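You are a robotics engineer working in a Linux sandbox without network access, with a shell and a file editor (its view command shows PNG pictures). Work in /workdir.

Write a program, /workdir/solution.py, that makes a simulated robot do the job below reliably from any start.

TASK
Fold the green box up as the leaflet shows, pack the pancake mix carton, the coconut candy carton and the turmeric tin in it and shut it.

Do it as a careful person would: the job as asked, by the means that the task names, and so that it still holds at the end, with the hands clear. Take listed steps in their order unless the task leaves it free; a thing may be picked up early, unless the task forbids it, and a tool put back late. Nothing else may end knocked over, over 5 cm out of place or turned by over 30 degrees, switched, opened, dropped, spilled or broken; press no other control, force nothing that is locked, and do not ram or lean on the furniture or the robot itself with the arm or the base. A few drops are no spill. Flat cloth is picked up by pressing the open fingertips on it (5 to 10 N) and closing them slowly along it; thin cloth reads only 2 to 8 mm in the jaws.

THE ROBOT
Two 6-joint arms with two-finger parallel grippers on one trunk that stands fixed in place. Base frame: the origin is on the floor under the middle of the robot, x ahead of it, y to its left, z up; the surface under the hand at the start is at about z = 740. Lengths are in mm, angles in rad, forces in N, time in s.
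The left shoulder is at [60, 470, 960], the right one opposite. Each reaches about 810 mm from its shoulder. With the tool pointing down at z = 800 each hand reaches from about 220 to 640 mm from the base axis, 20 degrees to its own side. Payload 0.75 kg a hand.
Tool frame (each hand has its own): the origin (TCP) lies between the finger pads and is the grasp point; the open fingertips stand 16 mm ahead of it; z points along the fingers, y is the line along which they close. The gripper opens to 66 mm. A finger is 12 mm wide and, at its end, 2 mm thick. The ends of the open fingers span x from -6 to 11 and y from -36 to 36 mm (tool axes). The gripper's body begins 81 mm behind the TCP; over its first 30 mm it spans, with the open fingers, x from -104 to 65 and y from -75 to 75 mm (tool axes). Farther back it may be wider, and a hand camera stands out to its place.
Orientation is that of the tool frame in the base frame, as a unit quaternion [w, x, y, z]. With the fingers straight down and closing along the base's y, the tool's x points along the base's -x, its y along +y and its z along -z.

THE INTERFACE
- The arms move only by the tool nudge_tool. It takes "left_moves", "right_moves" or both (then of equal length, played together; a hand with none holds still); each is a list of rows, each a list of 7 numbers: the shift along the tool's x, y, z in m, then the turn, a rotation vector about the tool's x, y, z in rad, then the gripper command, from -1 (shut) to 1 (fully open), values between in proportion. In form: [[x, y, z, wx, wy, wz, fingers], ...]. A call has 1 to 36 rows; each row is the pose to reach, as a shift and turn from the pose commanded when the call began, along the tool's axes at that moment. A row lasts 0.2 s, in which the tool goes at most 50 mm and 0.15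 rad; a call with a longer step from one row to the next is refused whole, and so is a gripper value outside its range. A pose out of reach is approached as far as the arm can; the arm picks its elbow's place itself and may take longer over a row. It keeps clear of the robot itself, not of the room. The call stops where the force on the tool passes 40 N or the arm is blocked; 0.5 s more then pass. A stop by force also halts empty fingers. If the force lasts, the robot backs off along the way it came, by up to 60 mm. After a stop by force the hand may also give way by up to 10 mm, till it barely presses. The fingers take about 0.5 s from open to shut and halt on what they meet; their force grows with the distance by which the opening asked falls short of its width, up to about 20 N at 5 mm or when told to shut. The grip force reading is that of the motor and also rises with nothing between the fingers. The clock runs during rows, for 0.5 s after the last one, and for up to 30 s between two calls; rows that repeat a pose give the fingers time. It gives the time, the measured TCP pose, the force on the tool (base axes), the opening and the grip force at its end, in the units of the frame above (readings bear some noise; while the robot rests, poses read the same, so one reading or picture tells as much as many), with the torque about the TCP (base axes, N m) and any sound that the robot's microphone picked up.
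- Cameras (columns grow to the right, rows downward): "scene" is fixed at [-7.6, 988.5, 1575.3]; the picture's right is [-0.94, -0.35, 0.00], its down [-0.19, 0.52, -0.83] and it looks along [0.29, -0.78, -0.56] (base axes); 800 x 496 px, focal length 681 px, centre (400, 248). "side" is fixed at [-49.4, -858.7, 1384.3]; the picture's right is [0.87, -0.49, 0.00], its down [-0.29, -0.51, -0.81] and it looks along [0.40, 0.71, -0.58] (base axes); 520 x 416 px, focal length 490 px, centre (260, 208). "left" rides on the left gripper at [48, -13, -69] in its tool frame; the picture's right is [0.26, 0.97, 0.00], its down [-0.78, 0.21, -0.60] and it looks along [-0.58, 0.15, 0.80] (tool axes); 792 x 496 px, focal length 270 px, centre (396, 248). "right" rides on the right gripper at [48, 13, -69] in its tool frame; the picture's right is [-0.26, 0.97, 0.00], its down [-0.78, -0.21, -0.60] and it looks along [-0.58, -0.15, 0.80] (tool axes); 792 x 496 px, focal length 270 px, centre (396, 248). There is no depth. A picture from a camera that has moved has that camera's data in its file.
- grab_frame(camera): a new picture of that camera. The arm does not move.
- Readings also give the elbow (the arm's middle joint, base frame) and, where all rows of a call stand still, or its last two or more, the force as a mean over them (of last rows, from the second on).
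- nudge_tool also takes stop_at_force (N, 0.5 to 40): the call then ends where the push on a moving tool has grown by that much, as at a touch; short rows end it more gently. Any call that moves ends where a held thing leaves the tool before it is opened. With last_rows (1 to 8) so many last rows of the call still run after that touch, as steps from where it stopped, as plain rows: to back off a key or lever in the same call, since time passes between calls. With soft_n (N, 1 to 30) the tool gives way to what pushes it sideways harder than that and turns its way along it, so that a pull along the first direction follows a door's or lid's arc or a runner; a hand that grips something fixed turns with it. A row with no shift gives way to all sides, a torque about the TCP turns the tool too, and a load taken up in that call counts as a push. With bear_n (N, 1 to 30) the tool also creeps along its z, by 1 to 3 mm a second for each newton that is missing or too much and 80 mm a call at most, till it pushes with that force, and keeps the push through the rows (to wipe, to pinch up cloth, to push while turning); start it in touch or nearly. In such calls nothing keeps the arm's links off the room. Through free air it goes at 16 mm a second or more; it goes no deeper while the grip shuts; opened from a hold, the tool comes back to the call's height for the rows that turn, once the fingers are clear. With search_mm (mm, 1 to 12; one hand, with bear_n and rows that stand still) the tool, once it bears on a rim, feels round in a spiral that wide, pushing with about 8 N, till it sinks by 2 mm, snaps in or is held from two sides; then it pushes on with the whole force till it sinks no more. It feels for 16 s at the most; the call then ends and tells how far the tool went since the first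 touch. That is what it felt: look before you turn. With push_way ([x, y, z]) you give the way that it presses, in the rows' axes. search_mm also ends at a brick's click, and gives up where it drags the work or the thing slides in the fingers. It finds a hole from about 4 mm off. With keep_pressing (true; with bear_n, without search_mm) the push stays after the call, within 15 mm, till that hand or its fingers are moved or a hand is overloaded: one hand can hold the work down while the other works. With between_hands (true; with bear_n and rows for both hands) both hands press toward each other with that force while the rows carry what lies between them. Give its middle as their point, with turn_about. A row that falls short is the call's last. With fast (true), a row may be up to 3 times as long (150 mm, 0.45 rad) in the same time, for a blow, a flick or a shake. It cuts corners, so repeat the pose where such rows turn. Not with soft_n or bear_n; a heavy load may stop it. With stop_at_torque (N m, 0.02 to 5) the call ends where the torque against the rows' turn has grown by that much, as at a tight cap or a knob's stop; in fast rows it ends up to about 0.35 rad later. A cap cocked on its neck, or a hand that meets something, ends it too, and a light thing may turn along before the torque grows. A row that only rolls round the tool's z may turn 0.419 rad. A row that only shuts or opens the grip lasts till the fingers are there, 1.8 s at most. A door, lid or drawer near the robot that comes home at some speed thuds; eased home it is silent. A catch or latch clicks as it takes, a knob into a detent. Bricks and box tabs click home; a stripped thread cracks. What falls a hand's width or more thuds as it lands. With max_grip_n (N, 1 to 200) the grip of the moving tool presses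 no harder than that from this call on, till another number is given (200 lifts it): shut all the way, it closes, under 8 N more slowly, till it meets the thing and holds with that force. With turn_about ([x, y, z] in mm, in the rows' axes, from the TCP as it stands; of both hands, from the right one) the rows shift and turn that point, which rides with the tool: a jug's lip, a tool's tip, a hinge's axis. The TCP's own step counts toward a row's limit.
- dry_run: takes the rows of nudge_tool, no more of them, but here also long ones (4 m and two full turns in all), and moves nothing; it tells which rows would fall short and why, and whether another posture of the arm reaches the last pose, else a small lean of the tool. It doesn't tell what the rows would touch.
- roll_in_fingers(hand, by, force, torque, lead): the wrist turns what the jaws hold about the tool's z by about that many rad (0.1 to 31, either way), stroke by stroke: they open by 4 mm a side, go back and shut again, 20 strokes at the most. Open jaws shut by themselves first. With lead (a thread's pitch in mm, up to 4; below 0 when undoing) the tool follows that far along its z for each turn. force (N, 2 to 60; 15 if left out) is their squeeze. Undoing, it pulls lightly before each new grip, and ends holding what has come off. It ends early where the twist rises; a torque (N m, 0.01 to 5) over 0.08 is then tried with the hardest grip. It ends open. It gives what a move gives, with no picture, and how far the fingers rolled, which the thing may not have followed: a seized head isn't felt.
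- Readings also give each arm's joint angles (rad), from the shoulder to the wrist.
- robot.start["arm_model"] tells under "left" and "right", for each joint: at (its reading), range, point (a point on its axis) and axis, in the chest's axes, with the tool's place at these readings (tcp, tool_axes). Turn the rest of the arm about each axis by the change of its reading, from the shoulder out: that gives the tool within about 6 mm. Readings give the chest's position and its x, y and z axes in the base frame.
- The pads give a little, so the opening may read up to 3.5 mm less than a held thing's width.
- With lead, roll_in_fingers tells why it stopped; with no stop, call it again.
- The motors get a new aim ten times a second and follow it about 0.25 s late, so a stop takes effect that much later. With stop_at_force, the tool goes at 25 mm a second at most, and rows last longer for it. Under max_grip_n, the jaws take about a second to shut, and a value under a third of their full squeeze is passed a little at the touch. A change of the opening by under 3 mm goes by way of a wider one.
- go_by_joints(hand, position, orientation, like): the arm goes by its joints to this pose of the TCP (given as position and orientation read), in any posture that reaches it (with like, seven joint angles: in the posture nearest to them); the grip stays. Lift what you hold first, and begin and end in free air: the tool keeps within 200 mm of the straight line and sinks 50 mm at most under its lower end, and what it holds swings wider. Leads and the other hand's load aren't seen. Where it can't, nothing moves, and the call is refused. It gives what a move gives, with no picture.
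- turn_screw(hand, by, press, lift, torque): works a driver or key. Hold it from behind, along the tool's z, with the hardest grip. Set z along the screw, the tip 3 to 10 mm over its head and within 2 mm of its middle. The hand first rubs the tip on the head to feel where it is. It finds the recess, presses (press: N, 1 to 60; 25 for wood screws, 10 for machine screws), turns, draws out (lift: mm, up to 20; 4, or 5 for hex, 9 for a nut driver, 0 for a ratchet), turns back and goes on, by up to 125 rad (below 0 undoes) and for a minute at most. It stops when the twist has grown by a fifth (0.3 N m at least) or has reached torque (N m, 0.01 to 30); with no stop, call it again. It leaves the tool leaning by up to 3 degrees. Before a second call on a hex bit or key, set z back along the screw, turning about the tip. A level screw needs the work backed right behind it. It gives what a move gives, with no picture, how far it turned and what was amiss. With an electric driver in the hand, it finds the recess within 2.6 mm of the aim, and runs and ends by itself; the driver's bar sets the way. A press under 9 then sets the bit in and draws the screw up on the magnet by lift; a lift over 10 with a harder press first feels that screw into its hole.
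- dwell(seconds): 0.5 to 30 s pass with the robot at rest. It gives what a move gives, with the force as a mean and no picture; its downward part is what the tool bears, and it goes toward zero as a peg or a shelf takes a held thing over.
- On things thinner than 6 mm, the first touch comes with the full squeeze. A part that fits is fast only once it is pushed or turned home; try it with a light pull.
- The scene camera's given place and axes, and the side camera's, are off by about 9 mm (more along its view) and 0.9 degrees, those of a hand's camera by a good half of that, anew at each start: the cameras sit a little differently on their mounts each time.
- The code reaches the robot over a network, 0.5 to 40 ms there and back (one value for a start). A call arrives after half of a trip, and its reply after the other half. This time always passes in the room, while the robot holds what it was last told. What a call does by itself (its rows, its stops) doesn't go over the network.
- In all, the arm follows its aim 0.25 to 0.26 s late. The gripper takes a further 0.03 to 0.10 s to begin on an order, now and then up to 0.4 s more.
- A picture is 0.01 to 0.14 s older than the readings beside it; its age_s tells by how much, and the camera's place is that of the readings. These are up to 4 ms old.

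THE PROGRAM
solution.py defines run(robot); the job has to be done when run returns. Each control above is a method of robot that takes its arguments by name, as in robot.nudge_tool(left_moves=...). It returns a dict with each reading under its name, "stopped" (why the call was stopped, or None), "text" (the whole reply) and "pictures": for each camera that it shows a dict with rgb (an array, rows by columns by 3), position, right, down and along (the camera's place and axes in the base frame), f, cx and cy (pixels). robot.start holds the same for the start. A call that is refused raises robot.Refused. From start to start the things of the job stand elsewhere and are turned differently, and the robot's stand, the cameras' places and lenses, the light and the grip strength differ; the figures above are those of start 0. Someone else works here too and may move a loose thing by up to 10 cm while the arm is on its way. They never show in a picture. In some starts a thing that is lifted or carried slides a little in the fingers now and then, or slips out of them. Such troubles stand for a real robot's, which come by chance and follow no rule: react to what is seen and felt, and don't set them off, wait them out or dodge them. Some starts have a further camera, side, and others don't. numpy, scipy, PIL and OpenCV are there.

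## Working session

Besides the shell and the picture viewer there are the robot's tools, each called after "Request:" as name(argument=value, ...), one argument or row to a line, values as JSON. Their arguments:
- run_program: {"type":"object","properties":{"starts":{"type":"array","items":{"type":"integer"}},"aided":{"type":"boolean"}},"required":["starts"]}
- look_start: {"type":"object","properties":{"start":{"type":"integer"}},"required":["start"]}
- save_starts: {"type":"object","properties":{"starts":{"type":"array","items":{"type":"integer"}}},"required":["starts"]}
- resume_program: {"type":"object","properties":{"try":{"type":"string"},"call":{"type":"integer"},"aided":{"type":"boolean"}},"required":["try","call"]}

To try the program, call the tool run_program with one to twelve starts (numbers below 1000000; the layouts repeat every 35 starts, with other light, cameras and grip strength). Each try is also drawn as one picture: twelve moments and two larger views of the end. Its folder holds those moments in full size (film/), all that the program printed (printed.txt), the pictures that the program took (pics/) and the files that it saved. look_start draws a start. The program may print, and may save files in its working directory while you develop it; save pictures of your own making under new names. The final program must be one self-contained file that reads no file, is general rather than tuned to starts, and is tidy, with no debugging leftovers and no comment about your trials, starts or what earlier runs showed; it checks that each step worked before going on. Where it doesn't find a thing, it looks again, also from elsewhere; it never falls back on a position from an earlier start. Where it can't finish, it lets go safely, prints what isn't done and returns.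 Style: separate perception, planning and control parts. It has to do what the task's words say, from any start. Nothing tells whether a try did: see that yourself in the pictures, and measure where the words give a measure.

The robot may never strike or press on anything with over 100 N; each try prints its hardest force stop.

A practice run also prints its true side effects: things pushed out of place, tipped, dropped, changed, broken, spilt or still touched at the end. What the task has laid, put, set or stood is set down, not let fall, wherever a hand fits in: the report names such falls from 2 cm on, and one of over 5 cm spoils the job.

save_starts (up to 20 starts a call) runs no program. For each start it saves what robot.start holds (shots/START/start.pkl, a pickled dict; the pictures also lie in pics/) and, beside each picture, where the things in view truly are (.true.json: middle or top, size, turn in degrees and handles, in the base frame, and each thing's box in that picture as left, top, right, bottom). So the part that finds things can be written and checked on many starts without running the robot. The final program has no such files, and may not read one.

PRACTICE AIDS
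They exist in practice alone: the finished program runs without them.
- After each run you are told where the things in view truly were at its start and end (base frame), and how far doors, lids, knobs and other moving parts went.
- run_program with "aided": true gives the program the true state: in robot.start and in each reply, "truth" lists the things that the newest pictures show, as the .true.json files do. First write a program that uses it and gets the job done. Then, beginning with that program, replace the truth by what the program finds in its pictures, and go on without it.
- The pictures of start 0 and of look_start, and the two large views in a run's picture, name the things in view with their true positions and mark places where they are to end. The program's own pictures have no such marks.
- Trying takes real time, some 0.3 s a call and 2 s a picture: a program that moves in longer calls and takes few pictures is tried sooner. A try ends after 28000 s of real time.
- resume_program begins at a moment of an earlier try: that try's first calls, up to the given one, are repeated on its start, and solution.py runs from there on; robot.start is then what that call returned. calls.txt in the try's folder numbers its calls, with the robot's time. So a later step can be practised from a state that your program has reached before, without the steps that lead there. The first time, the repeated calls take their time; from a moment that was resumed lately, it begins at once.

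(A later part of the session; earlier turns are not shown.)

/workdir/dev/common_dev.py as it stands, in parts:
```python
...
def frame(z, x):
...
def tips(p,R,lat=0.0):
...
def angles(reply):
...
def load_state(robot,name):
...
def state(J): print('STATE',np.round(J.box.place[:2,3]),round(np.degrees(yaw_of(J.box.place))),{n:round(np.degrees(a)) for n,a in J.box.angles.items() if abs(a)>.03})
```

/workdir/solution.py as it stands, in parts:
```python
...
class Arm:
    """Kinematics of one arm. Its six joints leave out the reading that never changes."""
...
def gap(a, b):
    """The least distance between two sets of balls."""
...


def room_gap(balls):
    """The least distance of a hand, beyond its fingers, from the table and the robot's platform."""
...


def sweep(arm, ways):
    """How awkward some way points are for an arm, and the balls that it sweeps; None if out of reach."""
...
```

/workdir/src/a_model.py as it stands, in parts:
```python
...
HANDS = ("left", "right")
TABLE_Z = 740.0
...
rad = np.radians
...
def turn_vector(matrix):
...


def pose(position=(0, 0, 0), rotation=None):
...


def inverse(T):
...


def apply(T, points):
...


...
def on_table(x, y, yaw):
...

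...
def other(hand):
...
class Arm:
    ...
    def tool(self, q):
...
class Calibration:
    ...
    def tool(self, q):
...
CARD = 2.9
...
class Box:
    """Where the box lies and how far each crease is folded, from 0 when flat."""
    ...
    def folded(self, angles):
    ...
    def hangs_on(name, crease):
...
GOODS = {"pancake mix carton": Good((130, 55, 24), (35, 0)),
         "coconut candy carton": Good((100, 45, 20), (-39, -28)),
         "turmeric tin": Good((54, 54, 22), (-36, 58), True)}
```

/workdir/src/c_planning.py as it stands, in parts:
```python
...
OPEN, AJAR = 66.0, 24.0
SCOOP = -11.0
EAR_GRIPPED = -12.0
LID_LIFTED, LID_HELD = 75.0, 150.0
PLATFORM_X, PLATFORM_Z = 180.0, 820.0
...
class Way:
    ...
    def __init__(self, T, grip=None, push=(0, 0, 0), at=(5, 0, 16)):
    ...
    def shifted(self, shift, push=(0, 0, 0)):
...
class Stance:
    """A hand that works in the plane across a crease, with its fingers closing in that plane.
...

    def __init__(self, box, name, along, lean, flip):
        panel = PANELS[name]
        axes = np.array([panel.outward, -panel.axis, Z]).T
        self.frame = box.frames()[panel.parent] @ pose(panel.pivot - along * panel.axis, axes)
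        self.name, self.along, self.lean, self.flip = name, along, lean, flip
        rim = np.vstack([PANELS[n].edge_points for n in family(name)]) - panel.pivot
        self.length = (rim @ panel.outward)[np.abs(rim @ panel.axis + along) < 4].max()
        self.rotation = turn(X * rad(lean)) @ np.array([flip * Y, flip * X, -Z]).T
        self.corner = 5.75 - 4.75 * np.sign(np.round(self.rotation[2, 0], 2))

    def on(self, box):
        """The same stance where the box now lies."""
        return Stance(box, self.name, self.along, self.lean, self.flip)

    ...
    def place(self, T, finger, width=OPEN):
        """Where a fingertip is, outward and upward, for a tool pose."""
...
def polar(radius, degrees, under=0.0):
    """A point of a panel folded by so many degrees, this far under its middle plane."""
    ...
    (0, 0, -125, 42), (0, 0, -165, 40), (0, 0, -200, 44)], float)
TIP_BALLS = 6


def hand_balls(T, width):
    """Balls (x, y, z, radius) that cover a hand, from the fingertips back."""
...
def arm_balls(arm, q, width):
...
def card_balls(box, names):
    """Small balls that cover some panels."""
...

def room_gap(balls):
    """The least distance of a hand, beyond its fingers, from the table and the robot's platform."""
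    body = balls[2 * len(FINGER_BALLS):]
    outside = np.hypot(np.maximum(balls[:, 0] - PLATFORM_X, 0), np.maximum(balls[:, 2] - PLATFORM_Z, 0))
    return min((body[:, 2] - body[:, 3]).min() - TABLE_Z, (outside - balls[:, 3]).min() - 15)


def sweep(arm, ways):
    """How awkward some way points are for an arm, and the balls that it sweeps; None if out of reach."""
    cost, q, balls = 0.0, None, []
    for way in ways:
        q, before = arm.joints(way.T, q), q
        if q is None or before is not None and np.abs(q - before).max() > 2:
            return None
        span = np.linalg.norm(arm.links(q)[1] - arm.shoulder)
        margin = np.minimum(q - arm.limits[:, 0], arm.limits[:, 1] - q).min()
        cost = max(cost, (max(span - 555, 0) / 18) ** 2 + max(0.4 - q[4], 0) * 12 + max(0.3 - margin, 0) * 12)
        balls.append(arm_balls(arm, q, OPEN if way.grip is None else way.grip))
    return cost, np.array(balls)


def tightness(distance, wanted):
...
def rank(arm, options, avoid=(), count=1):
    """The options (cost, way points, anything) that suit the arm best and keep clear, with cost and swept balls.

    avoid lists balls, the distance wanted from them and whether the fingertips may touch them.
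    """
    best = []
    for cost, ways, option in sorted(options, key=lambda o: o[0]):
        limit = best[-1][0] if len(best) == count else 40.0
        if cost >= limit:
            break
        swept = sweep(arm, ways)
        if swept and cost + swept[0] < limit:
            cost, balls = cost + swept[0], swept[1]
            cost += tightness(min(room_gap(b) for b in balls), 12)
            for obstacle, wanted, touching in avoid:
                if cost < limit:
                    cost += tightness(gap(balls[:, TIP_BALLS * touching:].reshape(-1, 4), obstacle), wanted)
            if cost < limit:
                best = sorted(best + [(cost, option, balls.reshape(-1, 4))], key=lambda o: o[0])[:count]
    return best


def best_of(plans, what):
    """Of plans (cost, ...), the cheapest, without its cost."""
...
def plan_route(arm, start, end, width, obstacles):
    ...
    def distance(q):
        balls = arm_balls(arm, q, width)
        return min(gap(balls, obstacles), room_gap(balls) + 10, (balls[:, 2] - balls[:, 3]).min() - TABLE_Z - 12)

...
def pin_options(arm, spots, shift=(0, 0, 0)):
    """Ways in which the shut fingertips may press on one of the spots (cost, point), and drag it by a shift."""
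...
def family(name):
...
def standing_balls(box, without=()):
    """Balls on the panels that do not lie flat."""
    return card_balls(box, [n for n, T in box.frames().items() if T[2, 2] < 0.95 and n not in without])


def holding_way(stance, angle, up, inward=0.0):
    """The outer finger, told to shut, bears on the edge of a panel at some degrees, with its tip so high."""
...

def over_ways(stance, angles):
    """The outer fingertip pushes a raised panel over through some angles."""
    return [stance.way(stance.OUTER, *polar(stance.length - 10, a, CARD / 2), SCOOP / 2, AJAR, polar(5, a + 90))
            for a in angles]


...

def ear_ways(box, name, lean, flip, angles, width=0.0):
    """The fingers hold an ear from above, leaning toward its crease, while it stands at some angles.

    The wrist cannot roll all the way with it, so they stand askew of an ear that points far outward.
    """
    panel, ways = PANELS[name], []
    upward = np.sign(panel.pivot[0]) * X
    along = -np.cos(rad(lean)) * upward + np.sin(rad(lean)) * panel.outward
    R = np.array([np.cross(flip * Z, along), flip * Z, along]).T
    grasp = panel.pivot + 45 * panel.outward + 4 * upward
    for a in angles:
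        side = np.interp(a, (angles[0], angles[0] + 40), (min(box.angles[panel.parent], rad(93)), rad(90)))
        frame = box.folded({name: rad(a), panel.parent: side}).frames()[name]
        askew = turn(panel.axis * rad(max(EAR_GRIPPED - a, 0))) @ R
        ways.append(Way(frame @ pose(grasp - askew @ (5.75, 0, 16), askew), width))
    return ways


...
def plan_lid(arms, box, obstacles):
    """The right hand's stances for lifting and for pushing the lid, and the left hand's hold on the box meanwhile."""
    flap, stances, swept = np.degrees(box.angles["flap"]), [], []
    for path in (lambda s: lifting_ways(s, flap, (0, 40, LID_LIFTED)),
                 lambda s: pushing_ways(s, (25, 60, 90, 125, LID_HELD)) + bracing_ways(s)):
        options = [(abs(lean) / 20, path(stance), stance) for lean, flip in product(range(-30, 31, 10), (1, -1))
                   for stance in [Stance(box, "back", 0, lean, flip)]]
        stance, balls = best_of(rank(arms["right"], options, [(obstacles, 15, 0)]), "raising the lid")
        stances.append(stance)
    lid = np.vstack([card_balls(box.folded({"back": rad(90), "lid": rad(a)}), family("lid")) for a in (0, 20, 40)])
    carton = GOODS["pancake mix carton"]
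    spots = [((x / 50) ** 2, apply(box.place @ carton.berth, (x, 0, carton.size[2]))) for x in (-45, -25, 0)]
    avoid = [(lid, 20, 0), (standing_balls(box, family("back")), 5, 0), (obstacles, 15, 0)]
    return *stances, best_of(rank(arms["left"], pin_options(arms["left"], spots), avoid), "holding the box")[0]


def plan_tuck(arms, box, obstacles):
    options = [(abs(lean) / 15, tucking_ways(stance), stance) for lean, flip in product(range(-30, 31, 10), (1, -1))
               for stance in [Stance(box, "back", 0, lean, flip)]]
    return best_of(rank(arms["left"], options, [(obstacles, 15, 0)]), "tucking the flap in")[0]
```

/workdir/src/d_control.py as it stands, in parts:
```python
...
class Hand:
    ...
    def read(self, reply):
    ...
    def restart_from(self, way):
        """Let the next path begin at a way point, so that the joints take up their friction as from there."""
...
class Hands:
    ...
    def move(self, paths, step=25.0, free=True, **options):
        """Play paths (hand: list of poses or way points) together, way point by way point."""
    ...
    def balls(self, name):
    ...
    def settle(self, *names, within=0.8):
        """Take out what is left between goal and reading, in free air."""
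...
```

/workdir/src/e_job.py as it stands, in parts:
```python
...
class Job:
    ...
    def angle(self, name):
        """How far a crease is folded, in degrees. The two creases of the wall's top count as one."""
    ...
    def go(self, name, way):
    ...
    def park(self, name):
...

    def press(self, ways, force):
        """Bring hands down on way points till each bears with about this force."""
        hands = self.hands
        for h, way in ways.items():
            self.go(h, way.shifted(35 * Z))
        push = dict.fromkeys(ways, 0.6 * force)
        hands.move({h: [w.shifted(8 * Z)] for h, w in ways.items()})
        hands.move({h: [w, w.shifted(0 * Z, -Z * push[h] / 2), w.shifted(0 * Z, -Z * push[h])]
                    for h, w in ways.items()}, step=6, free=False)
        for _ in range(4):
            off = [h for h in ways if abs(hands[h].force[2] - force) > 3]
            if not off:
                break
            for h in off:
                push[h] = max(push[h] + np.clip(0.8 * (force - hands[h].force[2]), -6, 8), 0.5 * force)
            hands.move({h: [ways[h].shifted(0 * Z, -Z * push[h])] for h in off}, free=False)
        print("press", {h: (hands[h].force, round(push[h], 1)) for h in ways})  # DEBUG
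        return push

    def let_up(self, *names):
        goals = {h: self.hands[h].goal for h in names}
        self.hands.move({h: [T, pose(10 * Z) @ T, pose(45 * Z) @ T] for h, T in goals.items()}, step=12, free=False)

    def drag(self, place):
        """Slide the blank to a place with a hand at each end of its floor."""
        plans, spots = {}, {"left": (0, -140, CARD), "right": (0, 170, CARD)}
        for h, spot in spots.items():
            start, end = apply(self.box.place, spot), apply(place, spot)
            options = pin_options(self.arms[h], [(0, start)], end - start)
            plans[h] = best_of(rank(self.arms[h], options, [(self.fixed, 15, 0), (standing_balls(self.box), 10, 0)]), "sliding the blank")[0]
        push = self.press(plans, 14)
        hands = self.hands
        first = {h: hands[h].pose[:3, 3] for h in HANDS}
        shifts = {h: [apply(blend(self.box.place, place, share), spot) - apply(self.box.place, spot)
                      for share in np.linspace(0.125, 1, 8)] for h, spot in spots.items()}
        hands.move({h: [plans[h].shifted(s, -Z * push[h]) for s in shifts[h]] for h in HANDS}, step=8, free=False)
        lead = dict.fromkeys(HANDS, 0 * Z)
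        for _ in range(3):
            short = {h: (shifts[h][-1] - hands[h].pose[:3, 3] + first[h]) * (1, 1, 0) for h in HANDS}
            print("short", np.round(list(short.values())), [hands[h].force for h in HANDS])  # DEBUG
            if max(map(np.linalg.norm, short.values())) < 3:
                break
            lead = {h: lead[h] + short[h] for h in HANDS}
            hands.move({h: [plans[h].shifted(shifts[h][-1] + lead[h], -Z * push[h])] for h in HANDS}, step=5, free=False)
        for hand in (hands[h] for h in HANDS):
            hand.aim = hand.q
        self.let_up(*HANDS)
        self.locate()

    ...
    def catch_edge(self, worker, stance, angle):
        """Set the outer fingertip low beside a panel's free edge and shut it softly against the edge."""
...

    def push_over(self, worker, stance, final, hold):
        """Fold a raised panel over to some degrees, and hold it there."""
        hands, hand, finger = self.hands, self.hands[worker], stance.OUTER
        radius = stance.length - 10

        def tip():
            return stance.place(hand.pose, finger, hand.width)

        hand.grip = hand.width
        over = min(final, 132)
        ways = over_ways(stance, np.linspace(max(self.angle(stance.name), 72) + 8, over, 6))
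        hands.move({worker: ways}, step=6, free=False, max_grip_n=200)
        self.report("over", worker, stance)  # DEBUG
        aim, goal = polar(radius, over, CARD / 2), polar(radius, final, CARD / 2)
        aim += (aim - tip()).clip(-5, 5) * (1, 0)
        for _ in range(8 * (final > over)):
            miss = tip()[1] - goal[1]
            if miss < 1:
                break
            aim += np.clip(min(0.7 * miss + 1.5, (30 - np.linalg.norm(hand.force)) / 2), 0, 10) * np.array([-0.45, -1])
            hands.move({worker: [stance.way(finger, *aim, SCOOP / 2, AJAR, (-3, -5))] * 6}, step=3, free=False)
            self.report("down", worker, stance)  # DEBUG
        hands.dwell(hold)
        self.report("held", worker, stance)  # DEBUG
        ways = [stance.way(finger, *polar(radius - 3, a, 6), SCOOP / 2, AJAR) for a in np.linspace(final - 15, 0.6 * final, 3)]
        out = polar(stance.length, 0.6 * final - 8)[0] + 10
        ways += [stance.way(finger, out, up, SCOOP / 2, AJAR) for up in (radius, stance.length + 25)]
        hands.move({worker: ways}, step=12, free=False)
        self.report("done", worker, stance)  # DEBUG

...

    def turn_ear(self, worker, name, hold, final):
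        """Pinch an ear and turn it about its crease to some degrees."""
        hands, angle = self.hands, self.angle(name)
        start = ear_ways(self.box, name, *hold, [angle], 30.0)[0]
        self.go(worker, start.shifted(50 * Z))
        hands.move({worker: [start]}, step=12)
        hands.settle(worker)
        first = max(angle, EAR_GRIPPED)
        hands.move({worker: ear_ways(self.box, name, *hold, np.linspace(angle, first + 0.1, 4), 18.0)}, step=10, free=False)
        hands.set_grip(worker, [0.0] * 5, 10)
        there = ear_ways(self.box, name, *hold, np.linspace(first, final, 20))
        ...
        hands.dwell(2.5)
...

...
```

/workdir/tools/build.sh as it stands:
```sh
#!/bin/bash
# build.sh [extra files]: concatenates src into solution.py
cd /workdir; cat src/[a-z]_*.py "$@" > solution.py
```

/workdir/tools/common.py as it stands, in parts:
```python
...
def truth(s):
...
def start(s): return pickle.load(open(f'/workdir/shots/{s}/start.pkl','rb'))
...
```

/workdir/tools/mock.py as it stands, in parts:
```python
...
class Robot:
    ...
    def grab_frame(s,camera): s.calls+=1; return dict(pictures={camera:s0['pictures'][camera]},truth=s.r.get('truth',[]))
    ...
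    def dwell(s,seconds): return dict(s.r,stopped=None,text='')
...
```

```bash
cd /workdir
cp -r src tmp/src_050
python3 - <<'E'
p='src/c_planning.py'; s=open(p).read()
s=s.replace('def __init__(self, box, name, along, lean, flip):','def __init__(self, box, name, along, lean, flip, scoop=SCOOP):')
s=s.replace('self.name, self.along, self.lean, self.flip = name, along, lean, flip','self.name, self.along, self.lean, self.flip, self.scoop = name, along, lean, flip, scoop')
s=s.replace('return Stance(box, self.name, self.along, self.lean, self.flip)','return Stance(box, self.name, self.along, self.lean, self.flip, self.scoop)')
a=s.index('def over_ways'); b=s.index('def ear_ways')
s=s[:a]+'''def wedge_way(stance, angle, push=0.0):
    """The shut fingers bear a panel at some degrees: its edge on their sloping side, or its face on their tips."""
    slope = 90 - FINGER_TAPER + stance.scoop
    if angle < slope:
        edge = stance.edge(angle)
        below = min(np.interp(angle, (25, slope), (22, 12)), edge[1] / np.sin(rad(slope)))
        tip = edge - polar(below, slope) + (1.5, 0)
    else:
        tip = polar(stance.length - np.interp(angle, (slope, 110), (12, 10)), angle, CARD / 2 + 1)
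    tilt = np.interp(angle, (slope, 130), (stance.scoop, stance.scoop / 3))
    return stance.way(stance.INNER, *tip, tilt, 0.0, polar(push, 90 + max(angle, 35)))


def wedged_angle(stance):
    """The fold at which a panel's edge lies well up the fingers' slope while their tips are near the table."""
    return np.degrees(np.arcsin(20 / stance.length))


def flat_lid(box):
    return box.folded({"back": 0.0, "lid": 0.0})


def plan_fold(arms, box, name, final, obstacles):
    """Which hand folds a panel over, its stance, and how the other holds the panel's parent down."""
    level = flat_lid(box) if Box.hangs_on(name, "lid") else box
    standing, raised = standing_balls(level, family(name)), card_balls(box, family("lid"))
    moving = np.vstack([card_balls(level.folded({name: rad(a)}), family(name)) for a in np.linspace(45, final, 4)])
    plans = []
    for worker in HANDS:
        options = []
        for along, lean, flip, scoop in product((-40, 0, 40), range(-40, 41, 10), (1, -1), (-4, -14, -28)):
            stance = Stance(level, name, along, lean, flip, scoop)
            ways = [stance.way(stance.INNER, stance.length + 12, 0, scoop, 0.0)]
            ways += [wedge_way(stance, a) for a in (wedged_angle(stance), 90, final)]
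            options.append(((lean / 20) ** 2 + abs(along) / 150 + (scoop + 28) / 20, ways, stance))
        for cost, stance, swept in rank(arms[worker], options, [(standing, 8, 0), (raised, 5, 1), (obstacles, 15, 0)], 8):
            spots = [((v / 12) ** 2 + (out + 70) ** 2 / 700, apply(stance.frame, (out, v, CARD / 2)))
                     for out in (-75, -90, -105, -120) for v in (-15, 0, 15)]
            avoid = [(swept, 16, 0), (moving, 10, 0), (standing, 10, 0), (obstacles, 15, 0)]
            for more, pin, _ in rank(arms[other(worker)], pin_options(arms[other(worker)], spots), avoid):
                plans.append((cost + more, worker, stance, pin))
    return best_of(plans, "the " + name)


def plan_pin(arm, box, spots, avoid):
    """How a hand best presses on one of some spots of the flat blank, the first of them for choice."""
    spots = [(k / 2, apply(box.place, (x, y, CARD))) for k, (x, y) in enumerate(spots)]
    return best_of(rank(arm, pin_options(arm, spots), avoid), "holding the box")[0]


def plan_precrease(arms, box, name, obstacles):
    """The right hand's stance at the far end of the blank, to fold it up about the back wall's or the lid's crease."""
    options = [(abs(lean) / 15 + abs(along) / 40, [holding_way(stance, a, stance.edge(a)[1]) for a in (0, 40)], stance)
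               for along, lean, flip in product((0, -40, 40), range(-30, 31, 10), (1, -1))
               for stance in [Stance(box, name, along, lean, flip)]]
    return best_of(rank(arms["right"], options, [(obstacles, 8, 0)]), "lifting the lid")


'''+s[b:]
s=s.replace('SCOOP = -11.0\n','SCOOP, FINGER_TAPER = -11.0, 26.6\n')
s=s.replace('if T[2, 2] < 0.95 and','if T[2, 2] < 0.985 and')
open(p,'w').write(s)

p='src/e_job.py'; s=open(p).read()
s=s.replace('''    def press(self, ways, force):
        """Bring hands down on way points till each bears with about this force."""
        hands = self.hands
        for h, way in ways.items():
            self.go(h, way.shifted(35 * Z))
        push = dict.fromkeys(ways, 0.6 * force)
        hands.move({h: [w.shifted(8 * Z)] for h, w in ways.items()})
''','''    def press(self, ways, force, above=35):
        """Bring hands down on way points till each bears with about this force."""
        hands = self.hands
        for h, way in ways.items():
            self.go(h, way.shifted(above * Z))
        push = dict.fromkeys(ways, 0.6 * force)
        hands.move({h: [w.shifted(8 * Z)] for h, w in ways.items()}, step=9, free=False)
''')
s=s.replace('''    def let_up(self, *names):
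        goals = {h: self.hands[h].goal for h in names}
        self.hands.move({h: [T, pose(10 * Z) @ T, pose(45 * Z) @ T] for h, T in goals.items()}, step=12, free=False)''',
'''    def let_up(self, *names, height=45):
        goals = {h: self.hands[h].goal for h in names}
        self.hands.move({h: [T, pose(10 * Z) @ T, pose(height * Z) @ T] for h, T in goals.items()}, step=10, free=False)''')
s=s.replace('"right": (0, 170, CARD)}','"right": (0, 120, CARD)}')
a=s.index('    def push_over'); b=s.index('    def turn_ear')
s=s[:a]+'''    def precrease(self, name):
        """Fold the lid up a little way, so that it stays off the table."""
        hands, hand = self.hands, self.hands["right"]
        stance, swept = plan_precrease(self.arms, self.box, name, self.fixed)
        avoid = [(swept, 16, 0), (standing_balls(self.box), 5, 0), (self.fixed, 15, 0)]
        if self.packed:
            pin = plan_carton_pin(self.arms, self.box, avoid)
        else:
            pin = plan_pin(self.arms["left"], self.box, [(0, 132)], avoid)
        self.park("left")
        self.go("right", stance.way(stance.OUTER, stance.length + 9, 30, SCOOP))
        self.press({"left": pin}, 20)
        hands.move({"right": [stance.way(stance.OUTER, stance.length + 9, 9, SCOOP)]}, max_grip_n=200)
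        hands.settle("right")
        self.catch_edge("right", stance, 0)
        first = stance.place(hand.pose, stance.OUTER, hand.width)[1]
        hand.restart_from(holding_way(stance, 0, first - 7))
        ways = [holding_way(stance, 0, first - low, 2) for low in (5, 3, 3)]
        ways += [holding_way(stance, a, stance.edge(a)[1] + first, 2) for a in 38 * np.linspace(0, 1, 25) ** 1.6]
        for part in (ways[:11], ways[11:17], ways[17:22], ways[22:]):
            hands.move({"right": part}, step=11, free=False, slew=0.008, max_grip_n=5)
            self.report("raised w%.0f" % hand.width, "right", stance)  # DEBUG
        hands.dwell(2)
        hands.move({"right": [stance.way(stance.OUTER, *(stance.edge(a) + (out, -8)), SCOOP) for a, out in ((36, 0), (22, 12), (22, 30))]},
                   step=12, free=False, max_grip_n=200)
        self.let_up("left")
        self.locate()

    def push_over(self, worker, stance, final, hold):
        """Fold a panel that lies on the fingers over to some degrees, and hold it there."""
        hands, hand, finger = self.hands, self.hands[worker], stance.INNER
        radius, over = stance.length - 10, min(final, 132)

        def tip():
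            return stance.place(hand.pose, finger, 0.0)

        ways = [wedge_way(stance, a, 5) for a in np.linspace(wedged_angle(stance), over, 15)]
        for part in (ways[:2], ways[2:5], ways[5:9], ways[9:]):
            hands.move({worker: part}, step=6, free=False, slew=0.012)
            self.report("over", worker, stance)  # DEBUG
        aim, goal = polar(radius, over, CARD / 2), polar(radius, final, CARD / 2)
        aim += (aim - tip()).clip(-5, 5) * (1, 0)
        for _ in range(8 * (final > over)):
            miss = tip()[1] - goal[1]
            if miss < 1:
                break
            aim += np.clip(min(0.7 * miss + 1.5, (30 - np.linalg.norm(hand.force)) / 2), 0, 10) * np.array([-0.45, -1])
            hands.move({worker: [stance.way(finger, *aim, stance.scoop / 3, 0.0, (-3, -5))] * 6}, step=3, free=False)
            self.report("down", worker, stance)  # DEBUG
        hands.dwell(hold)
        self.report("held", worker, stance)  # DEBUG
        ways = [wedge_way(stance, a) for a in np.linspace(final - 15, 0.6 * final - 14, 4)]
        hands.move({worker: ways + [ways[-1].shifted(stance.frame[:3, :3] @ (12, 0, 45))]}, step=12, free=False)
        self.report("done", worker, stance)  # DEBUG

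    def fold_over(self, name, final, hold):
        """Crease a panel so far over that it springs back to about where it belongs."""
        hands = self.hands
        worker, stance, pin = plan_fold(self.arms, self.box, name, final, self.fixed)
        holder, on_lid = other(worker), Box.hangs_on(name, "lid")
        print("==", name, worker, stance.along, stance.lean, stance.flip, stance.scoop, "pin", np.round(apply(inverse(stance.frame) @ pin.T, pin.at)), np.round(pin.T[:3, 2], 2))  # DEBUG
        self.park(holder)
        beside = [stance.way(stance.INNER, stance.length + 14, up, stance.scoop, 0.0) for up in (60 + 40 * on_lid, 3)]
        self.go(worker, beside[0])
        rocked = not on_lid and self.angle(name) < 15
        if rocked:
            avoid = [(hands.balls(worker), 25, 0), (self.fixed, 15, 0), (standing_balls(flat_lid(self.box)), 10, 0)]
            self.press({holder: plan_pin(self.arms[holder], self.box, [(0, 215), (0, 195), (0, 240)], avoid)}, 8, 80)
            self.note("rocked")  # DEBUG
        hands.move({worker: beside[1:]}, step=15)
        hands.settle(worker)
        hands.move({worker: [wedge_way(stance, max(wedged_angle(stance), self.angle(name) - 5))]}, step=6, free=False)
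        self.note("under")  # DEBUG
        if rocked:
            self.let_up(holder, height=70)
            self.note("let go")  # DEBUG
        self.press({holder: pin}, 20, 40 + 40 * on_lid)
        self.report("pinned", worker, stance)  # DEBUG
        self.push_over(worker, stance, final, hold)
        self.let_up(holder, height=45 + 35 * on_lid)
        self.locate()

    def note(self, tag):  # DEBUG
        r = self.hands.robot.grab_frame(camera="scene"); b = {t["name"]: t for t in r["truth"]}["green box"]  # DEBUG
        print(tag, b["centre"], b["yaw"], b.get("tilt"), angles(r))  # DEBUG

'''+s[b:]
open(p,'w').write(s)
p='src/c_planning.py'; s=open(p).read()
s=s.replace('''    carton = GOODS["pancake mix carton"]
    spots = [((x / 50) ** 2, apply(box.place @ carton.berth, (x, 0, carton.size[2]))) for x in (-45, -25, 0)]
    avoid = [(lid, 20, 0), (standing_balls(box, family("back")), 5, 0), (obstacles, 15, 0)]
    return *stances, best_of(rank(arms["left"], pin_options(arms["left"], spots), avoid), "holding the box")[0]
''','''    avoid = [(lid, 20, 0), (standing_balls(box, family("back")), 5, 0), (obstacles, 15, 0)]
    return *stances, plan_carton_pin(arms, box, avoid)


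def plan_carton_pin(arms, box, avoid):
    """How the left hand holds the packed box down by the carton in it."""
    carton = GOODS["pancake mix carton"]
    spots = [((x / 50) ** 2, apply(box.place @ carton.berth, (x, 0, carton.size[2]))) for x in (-45, -25, 0)]
    return best_of(rank(arms["left"], pin_options(arms["left"], spots), avoid), "holding the box")[0]
''')
open(p,'w').write(s)
E
cat > dev/e21.py <<'E'
def run(robot):
    H,box=load_state(robot,'cal12'); H.reply=robot.start
    J=Job.__new__(Job); J.hands=H; J.arms={h:H[h].arm for h in HANDS}; J.fixed=np.zeros((0,4)); J.packed=[]; J.locate(); state(J)
    M=os.environ.get('MOCK')
    if M: Job.locate=lambda s:None
    J.drag(on_table(385,70,rad(188))); state(J)
    if M: J.box.place=on_table(385,70,rad(188))
    J.precrease('lid'); state(J)
    if M: J.box=J.box.folded({'lid':rad(20)})
    if J.angle('lid')<8: return
    for n,a in (('far side',158),('near side',158)):
        J.fold_over(n,a,5); state(J)
        if M: J.box=J.box.folded({n:rad(.6*(a-10))})
E
tools/build.sh dev/common_dev.py dev/e21.py; time N=150 python3 tools/mock.py 2>&1 | grep -E "plan|==|MOCK|Error|Failed|mock|line|STATE" | cut -c1-200
```

```text
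STATE [459.  78.] -175 {}
  plan sliding the blank 0.1
  plan sliding the blank 0.4
STATE [459.  78.] -175 {}
  plan lifting the lid 0.0
  plan holding the box 1.2
STATE [385.  70.] -172 {}
  plan the far side 7.7
== far side left 0 -30 -1 -4 pin [-90.   0.   1.] [ 0.53  0.36 -0.77]
  plan holding the box 0.1
STATE [385.  70.] -172 {'lid': 20}
  plan the near side 31.3
== near side right 40 -10 1 -4 pin [-90. -15.   1.] [-0.16 -0.73 -0.67]
  plan holding the box 5.6
STATE [385.  70.] -172 {'lid': 20, 'far side': 89}
mock time 161 calls 108
real	0m8.084s
user	0m7.418s
sys	0m0.209s
```

```bash
cd /workdir; cat > tools/t7.py <<'E'
import sys,io,contextlib; sys.path.insert(0,'/workdir'); sys.path.insert(0,'/workdir/tools')
import numpy as np, solution as S, common
from solution import *
s0=common.start(0); arms={h:Arm(h,s0) for h in HANDS}
def detail(name,place,ang,final):
    box=Box(on_table(place[0],place[1],rad(place[2])),{k:rad(v) for k,v in ang.items()})
    o=io.StringIO()
    try:
        with contextlib.redirect_stdout(o): w,st,pin=plan_fold(arms,box,name,final,np.zeros((0,4)))
    except Failed: print(name,place,'none'); return
    ways=[st.way(st.INNER,st.length+12,0,st.scoop,0.0)]+[wedge_way(st,a) for a in (wedged_angle(st),90,final)]
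    c,b=sweep(arms[w],ways); c2,b2=sweep(arms[other(w)],[pin])
    print(name,place,o.getvalue().split()[-1],w,st.along,st.lean,st.flip,st.scoop,'reach %.1f room'%c,[round(room_gap(x)) for x in b],'pin reach %.1f room %.0f gap %.0f stand %.0f'%(c2,room_gap(b2[0]),gap(b.reshape(-1,4),b2[0]),gap(b2[0],standing_balls(flat_lid(box),family(name)))),np.round(apply(inverse(st.frame)@pin.T,pin.at)))
if __name__=='__main__':
  for p in [(385,70,188),(400,70,180),(420,70,180),(400,60,195),(400,60,165),(385,60,210),(385,60,150)]:
    detail('near side',p,{'lid':20,'far side':90,'far front ear':-35,'far back ear':-35},158)
  for p in [(360,60,180),(385,60,180),(370,60,195),(370,60,165),(385,60,210),(385,60,150)]:
    detail('far side',p,{'lid':20},158)
E
python3 tools/t7.py; python3 - <<'E'
import sys; sys.path.insert(0,'/workdir/tools')
import common
print([t for t in common.truth(12).values() if 'green' not in t['name']])
print(common.start(12)['text'][:600])
E
```

```text
near side (385, 70, 188) 31.6 right 40 -10 1 -4 reach 0.0 room [-16, -9, 50, 73] pin reach 0.0 room 9 gap 20 stand 10 [-105.  -15.    1.]
near side (400, 70, 180) 31.3 right 40 -10 1 -4 reach 0.0 room [-16, -5, 55, 80] pin reach 0.0 room 9 gap 15 stand 14 [-90. -15.   1.]
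near side (420, 70, 180) 20.9 left 40 10 -1 -4 reach 0.0 room [-8, 12, 70, 88] pin reach 0.6 room 9 gap 14 stand 3 [-75.  15.   1.]
near side (400, 60, 195) 14.5 right 40 -40 1 -4 reach 0.0 room [-3, 21, 70, 49] pin reach 0.0 room 43 gap 17 stand 21 [-90.   0.   1.]
near side (400, 60, 165) 14.5 left -40 40 1 -4 reach 0.0 room [-1, 11, 54, 30] pin reach 1.3 room 25 gap 16 stand 10 [-75.   0.   1.]
near side (385, 60, 210) 6.8 right 40 -30 -1 -14 reach 0.0 room [12, 35, 77, 53] pin reach 0.3 room 25 gap 22 stand 10 [-90.   0.   1.]
near side (385, 60, 150) 7.4 left -40 30 1 -14 reach 0.0 room [12, 35, 77, 53] pin reach 0.5 room 43 gap 15 stand 21 [-90.  15.   1.]
far side (360, 60, 180) 7.6 left 40 -30 1 -4 reach 0.6 room [45, 45, 88, 64] pin reach 0.6 room 25 gap 15 stand inf [-75.   0.   1.]
far side (385, 60, 180) 9.3 left 40 -30 -1 -4 reach 1.6 room [35, 35, 77, 53] pin reach 0.8 room 25 gap 19 stand inf [-90.   0.   1.]
far side (370, 60, 195) 6.3 left 40 -20 -1 -14 reach 0.3 room [54, 56, 98, 75] pin reach 0.6 room 25 gap 13 stand inf [-90.  -0.   1.]
far side (370, 60, 165) 8.5 right -40 30 1 -4 reach 1.2 room [35, 35, 77, 53] pin reach 0.0 room 19 gap 23 stand inf [-90.   0.   1.]
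far side (385, 60, 210) 5.0 left 40 -20 -1 -28 reach 0.0 room [38, 44, 95, 74] pin reach 0.5 room 25 gap 16 stand inf [-90.   0.   1.]
far side (385, 60, 150) 6.5 right -40 30 -1 -14 reach 0.2 room [41, 43, 86, 63] pin reach 0.4 room 25 gap 17 stand inf [-75.  -0.   1.]
[{'name': 'pancake mix carton', 'centre': [408.0, -432.0, 752.0], 'size': [130.0, 55.0, 24.0], 'yaw': -172.0, 'tilt': 0, 'foot_top_z': [740.0, 764.0]}, {'name': 'coconut candy carton', 'centre': [631.0, 349.0, 750.0], 'size': [100.0, 45.0, 20.0], 'yaw': -27.0, 'tilt': 0, 'foot_top_z': [740.0, 760.0], 'box': [389, 267, 444, 315]}, {'name': 'turmeric tin', 'centre': [300.0, 374.0, 751.0], 'size': [54.0, 54.0, 22.0], 'yaw': -114.0, 'tilt': 0, 'foot_top_z': [740.0, 762.0], 'box': [488, 64, 543, 121]}]
t: 0.0
left_position: [337.2, 248.4, 1034.8]
left_orientation: [-0.003, 0.0, 1.0, 0.004]
left_wrist_force: [-0.6, -0.4, 0.4]
left_moment: [-0.02, -0.02, 0.02]
left_grip_width: 66.1
left_gripper_force: 0.0
left_joint angles: [0.675, -0.005, 0.0, 1.662, 0.0, 1.494, 0.674]
left_elbow: [104.8, 434.0, 1260.2]
right_position: [342.7, -88.9, 1007.6]
right_orientation: [-0.004, -0.001, 1.0, -0.006]
right_wrist_force: [-0.3, -0.5, -0.6]
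right_moment: [0.01, -0.02, 0.0]
right_grip_width: 66.1
right_gripper_force: 0.1
right_joint angles: [0.932, 0.422, 0.0, 1.154, 0.002, 1.58, 0.93]
right_elbow: [166.0, 
```

```bash
cd /workdir; python3 - <<'E'
p='src/c_planning.py'; s=open(p).read()
a=s.index('def room_gap'); b=s.index('def sweep')
s=s[:a]+'''def room_gap(T):
    """The least distance of a hand, beyond its fingers, from the table and the robot's platform."""
    corners = apply(T, BODY_CORNERS)
    outside = np.hypot(np.maximum(corners[:, 0] - PLATFORM_X, 0), np.maximum(corners[:, 2] - PLATFORM_Z, 0))
    tip = apply(T, (0, 0, 16))
    return min(corners[:, 2].min() - TABLE_Z - 8, outside.min() - 10, max(tip[0] - PLATFORM_X - 30, tip[2] - PLATFORM_Z - 10))


'''+s[b:]
s=s.replace('TIP_BALLS = 6\n','''TIP_BALLS = 6
BODY_CORNERS = np.array([*product((-20, 20), (-75, -38, 0, 38, 75), (-75, -103)), *product((60,), (-25, 25), (-70, -90)),
                         *product((-104, -60), (-22, 22), (-81, -130)), *product((-40, 40), (-40, 40), (-165, -220))], float)
''')
s=s.replace('''        balls.append(arm_balls(arm, q, OPEN if way.grip is None else way.grip))
    return cost, np.array(balls)''','''        balls.append(arm_balls(arm, q, OPEN if way.grip is None else way.grip))
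    return cost + tightness(min(room_gap(way.T) for way in ways), 12), np.array(balls)''')
s=s.replace('''            cost += tightness(min(room_gap(b) for b in balls), 12)
''','')
s=s.replace('room_gap(balls) + 10,','room_gap(arm.tool(q)) + 10,')
s=s.replace('below = min(np.interp(angle, (25, slope), (22, 12)), edge[1] / np.sin(rad(slope)))','below = min(np.interp(angle, (30, slope), (20, 12)), (edge[1] - UNDER) / np.sin(rad(slope)))')
s=s.replace('np.arcsin(20 / stance.length)','np.arcsin((UNDER + 19) / stance.length)')
s=s.replace('stance.length + 12, 0, scoop, 0.0)]','stance.length + 10, UNDER, scoop, 0.0)]')
s=s.replace('SCOOP, FINGER_TAPER = -11.0, 26.6\n','SCOOP, FINGER_TAPER, UNDER = -11.0, 26.6, 6.0\n')
open(p,'w').write(s)
p='src/e_job.py'; s=open(p).read()
s=s.replace('stance.length + 14, up, stance.scoop, 0.0) for up in (60 + 40 * on_lid, 3)]','stance.length + 10, up, stance.scoop, 0.0) for up in (60 + 40 * on_lid, UNDER)]')
open(p,'w').write(s)
p='tools/t7.py'; s=open(p).read()
s=s.replace("[round(room_gap(x)) for x in b]","[round(room_gap(x.T)) for x in ways]").replace("room_gap(b2[0])","room_gap(pin.T)").replace("st.length+12,0,","st.length+10,UNDER,")
open(p,'w').write(s)
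p='dev/e21.py'; s=open(p).read()
s=s.replace("    J.drag(","""    if not M:
        for x,z in ((225,760),(225,765),(225,770),(225,775),(225,780),(250,758),(262,758),(275,758)):
            T=pose((x,100,z),frame([0,0,-1],[0,1,0])); D=inverse(H['left'].arm.tool(H['left'].told))@T
            r=robot.dry_run(left_moves=[[*map(float,D[:3,3]/1000),*map(float,turn_vector(D[:3,:3])),-1.]]); print(x,z,r['text'][:150].replace('\\n',' '))
    J.drag(""").replace("385,70,rad(188)","400,70,rad(188)")
open(p,'w').write(s)
E
tools/build.sh dev/common_dev.py dev/e21.py; python3 tools/t7.py | head -7;  N=150 python3 tools/mock.py 2>&1 | grep -E "plan|==|MOCK|Error|Failed|mock|line|STATE" | cut -c1-200
```

```text
near side (385, 70, 188) 13.7 right 40 -10 -1 -4 reach 5.5 room [-2, 1, 54, 78] pin reach 0.0 room 17 gap 14 stand 12 [-105.  -15.    1.]
near side (400, 70, 180) 14.0 right 40 -10 -1 -4 reach 5.8 room [-2, 2, 56, 84] pin reach 0.0 room 17 gap 14 stand 13 [-105.  -15.    1.]
near side (420, 70, 180) 13.0 right 40 -10 -1 -4 reach 4.8 room [-1, 20, 71, 89] pin reach 0.0 room 17 gap 14 stand 12 [-105.  -15.    1.]
near side (400, 60, 195) 7.5 right 40 -30 1 -4 reach 0.6 room [7, 25, 75, 61] pin reach 0.0 room 17 gap 14 stand 9 [-75.   0.   1.]
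near side (400, 60, 165) 10.4 left -40 10 1 -4 reach 1.6 room [5, 19, 72, 89] pin reach 1.0 room 17 gap 14 stand 12 [-105.   15.    1.]
near side (385, 60, 210) 6.9 right 40 -20 -1 -4 reach 0.0 room [21, 40, 87, 67] pin reach 0.3 room 17 gap 10 stand 10 [-90.   0.   1.]
near side (385, 60, 150) 7.2 left 0 20 -1 -4 reach 0.4 room [8, 19, 69, 75] pin reach 0.0 room 17 gap 13 stand 8 [-75.  15.   1.]
MOCK unreachable left
STATE [459.  78.] -175 {}
  plan sliding the blank 0.1
  plan sliding the blank 0.4
STATE [459.  78.] -175 {}
  plan lifting the lid 0.0
  plan holding the box 1.5
STATE [400.  70.] -172 {}
  plan the far side 8.5
== far side left 0 -30 -1 -4 pin [-90.   0.   1.] [ 0.54  0.35 -0.77]
  plan holding the box 0.1
STATE [400.  70.] -172 {'lid': 20}
  plan the near side 13.7
== near side right 40 -10 -1 -4 pin [-105.  -15.    1.] [-0.11 -0.63 -0.77]
  plan holding the box 6.3
MOCK unreachable left
STATE [400.  70.] -172 {'lid': 20, 'far side': 89}
mock time 159 calls 108
```

Request:
resume_program(
  try="runs/007_start12",
  call=32,
  aided=true,
)

```text
start 12: the program ran to its end; ended at 117 s after 44 calls; force stops 0; side effects: none; picture: runs/051_start12/film.png
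truly, at the start (base frame, mm): green box middle [459.0, 78.0, 741.0], turned -175.0 degrees; pancake mix carton middle [408.0, -432.0, 752.0], turned -172.0 degrees; green box inside top [459.0, 76.0, 743.0], turned -175.0 degrees; coconut candy carton middle [631.0, 349.0, 750.0], turned -27.0 degrees; turmeric tin middle [300.0, 374.0, 751.0], turned -114.0 degrees; green box right back ear middle [353.0, -55.0, 741.0], turned to 0.0 degrees (shut 90.0, open 0.0); green box right lid wing middle [374.0, -176.0, 741.0], turned to 0.0 degrees (shut 90.0, open 0.0); green box back wall middle [470.0, -45.0, 741.0], turned to -0.0 degrees (shut 90.0, open 0.0); green box right front ear middle [330.0, 189.0, 741.0], turned to -0.0 degrees (shut 90.0, open 0.0); green box right side middle [341.0, 67.0, 741.0], turned to 0.0 degrees (shut 90.0, open 0.0); green box lid middle [481.0, -162.0, 741.0], turned to 0.0 degrees (shut 90.0, open 0.0); green box inner wall middle [441.0, 260.0, 741.0], turned to -0.0 degrees (shut 90.0, open 0.0); green box wall top middle [444.0, 230.0, 741.0], turned to -0.0 degrees (shut 90.0, open 0.0); green box front wall middle [447.0, 201.0, 741.0], turned to -0.0 degrees (shut 90.0, open 0.0); green box lid flap middle [492.0, -275.0, 741.0], turned to 0.0 degrees (shut 90.0, open 0.0); green box left back ear middle [588.0, -33.0, 741.0], turned to 0.0 degrees (shut 90.0, open 0.0)
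truly, at the end (base frame, mm): green box middle [407.0, 72.0, 742.0], turned -174.0 degrees; pancake mix carton middle [408.0, -432.0, 752.0], turned -172.0 degrees; green box inside top [407.0, 71.0, 743.0], turned -174.0 degrees; coconut candy carton middle [631.0, 349.0, 750.0], turned -27.0 degrees; turmeric tin middle [300.0, 374.0, 751.0], turned -114.0 degrees; green box back wall middle [421.0, -50.0, 741.0], turned to 0.0 degrees (shut 90.0, open 0.0); green box lid flap middle [447.0, -280.0, 742.0], turned to -0.1 degrees (shut 90.0, open 0.0); green box lid middle [434.0, -168.0, 742.0], turned to 0.0 degrees (shut 90.0, open 0.0); green box right back ear middle [304.0, -63.0, 742.0], turned to 0.0 degrees (shut 90.0, open 0.0); green box left back ear middle [538.0, -36.0, 742.0], turned to 0.0 degrees (shut 90.0, open 0.0); green box right lid wing middle [328.0, -183.0, 742.0], turned to 0.1 degrees (shut 90.0, open 0.0); green box left lid wing middle [542.0, -159.0, 742.0], turned to 0.1 degrees (shut 90.0, open 0.0); green box right side middle [290.0, 59.0, 742.0], turned to 0.0 degrees (shut 90.0, open 0.0); green box left side middle [525.0, 86.0, 742.0], turned to 0.0 degrees (shut 90.0, open 0.0); green box front wall middle [393.0, 195.0, 742.0], turned to -0.0 degrees (shut 90.0, open 0.0); green box right front ear middle [276.0, 181.0, 742.0], turned to -0.0 degrees (shut 90.0, open 0.0)
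truly, parts that move: green box right back ear turns from 90 (shut) to 0 (open) degrees: 0 at the start, 0 to 0 on the way, 0 at the end; green box right lid wing turns from 90 (shut) to 0 (open) degrees: 0 at the start, 0 to 0.1 on the way, 0.1 at the end; green box back wall turns from 90 (shut) to 0 (open) degrees: -0 at the start, -0 to -0 on the way, 0 at the end; green box right front ear turns from 90 (shut) to 0 (open) degrees: -0 at the start, -0 to -0 on the way, -0 at the end; green box right side turns from 90 (shut) to 0 (open) degrees: 0 at the start, 0 to 0 on the way, 0 at the end; green box lid turns from 90 (shut) to 0 (open) degrees: 0 at the start, 0 to 0.1 on the way, 0 at the end; green box inner wall turns from 90 (shut) to 0 (open) degrees: -0 at the start, -0 to -0 on the way, -0 at the end; green box wall top turns from 90 (shut) to 0 (open) degrees: -0 at the start, -0 to 0.5 on the way, 0.4 at the end
STATE [459.  78.] -175 {}
225 760 left hand would fall short: row 1 (row 1: the arm would meet the robot's body; short by 54.0 mm and 0.209 rad; no clear posture reaches the last pose 
225 765 left hand would fall short: row 1 (row 1: the arm would meet the robot's body; short by 49.0 mm and 0.192 rad; no clear posture reaches the last pose 
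225 770 left hand would fall short: row 1 (row 1: the arm would meet the robot's body; short by 45.0 mm and 0.175 rad; no clear posture reaches the last pose 
225 775 left hand would fall short: row 1 (row 1: the arm would meet the robot's body; short by 40.0 mm and 0.157 rad; no clear posture reaches the last pose 
225 780 left hand would fall short: row 1 (row 1: the arm would meet the robot's body; short by 34.0 mm and 0.14 rad; no clear posture reaches the last pose f
250 758 every row is in reach
262 758 every row is in reach
275 758 every row is in reach
  plan sliding the blank 0.1
  plan sliding the blank 0.4
press {'left': (array([-1.4,  1. , 12.8]), 7.0), 'right': (array([-1.7, -3.5, 12.6]), 7.0)}
short [[-2. -3. -0.]
 [-5.  3. -0.]] [array([ 3.9, -1.1,  0.7]), array([6. , 3. , 4.5])]
short [[-1. -2. -0.]
 [-2.  2. -0.]] [array([2.5, 1. , 2.5]), array([5.6, 2.2, 4.8])]
short [[ 3.  1. -0.]
 [ 1. -0. -0.]] [array([-0.2,  1.2, -1.9]), array([3.7, 1.1, 4.6])]
STATE [407.  72.] -174 {}
  plan lifting the lid 0.0
  plan holding the box 1.5
press {'left': (array([-3.9,  3. , 17.8]), 12.0)}
edge w0 tip [195.1   6.1] r,u 195.1 5.8 F [-1.  2.] ang 0.1 [0. 0.]
raised w0 tip [193.3  31.9] r,u 193.3 31.6 F [-0. -2.] ang 0.1 [0. 0.]
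raised w0 tip [189.  67.] r,u 189.1 66.7 F [-0. -2.] ang 0.1 [0. 0.]
raised w0 tip [177.7 102.5] r,u 177.9 102.2 F [ 1. -2.] ang 0.1 [0. 0.]
raised w0 tip [150.6 149.3] r,u 150.8 149.0 F [ 1. -1.] ang 0.1 [0. 0.]
STATE [407.  72.] -174 {}
```

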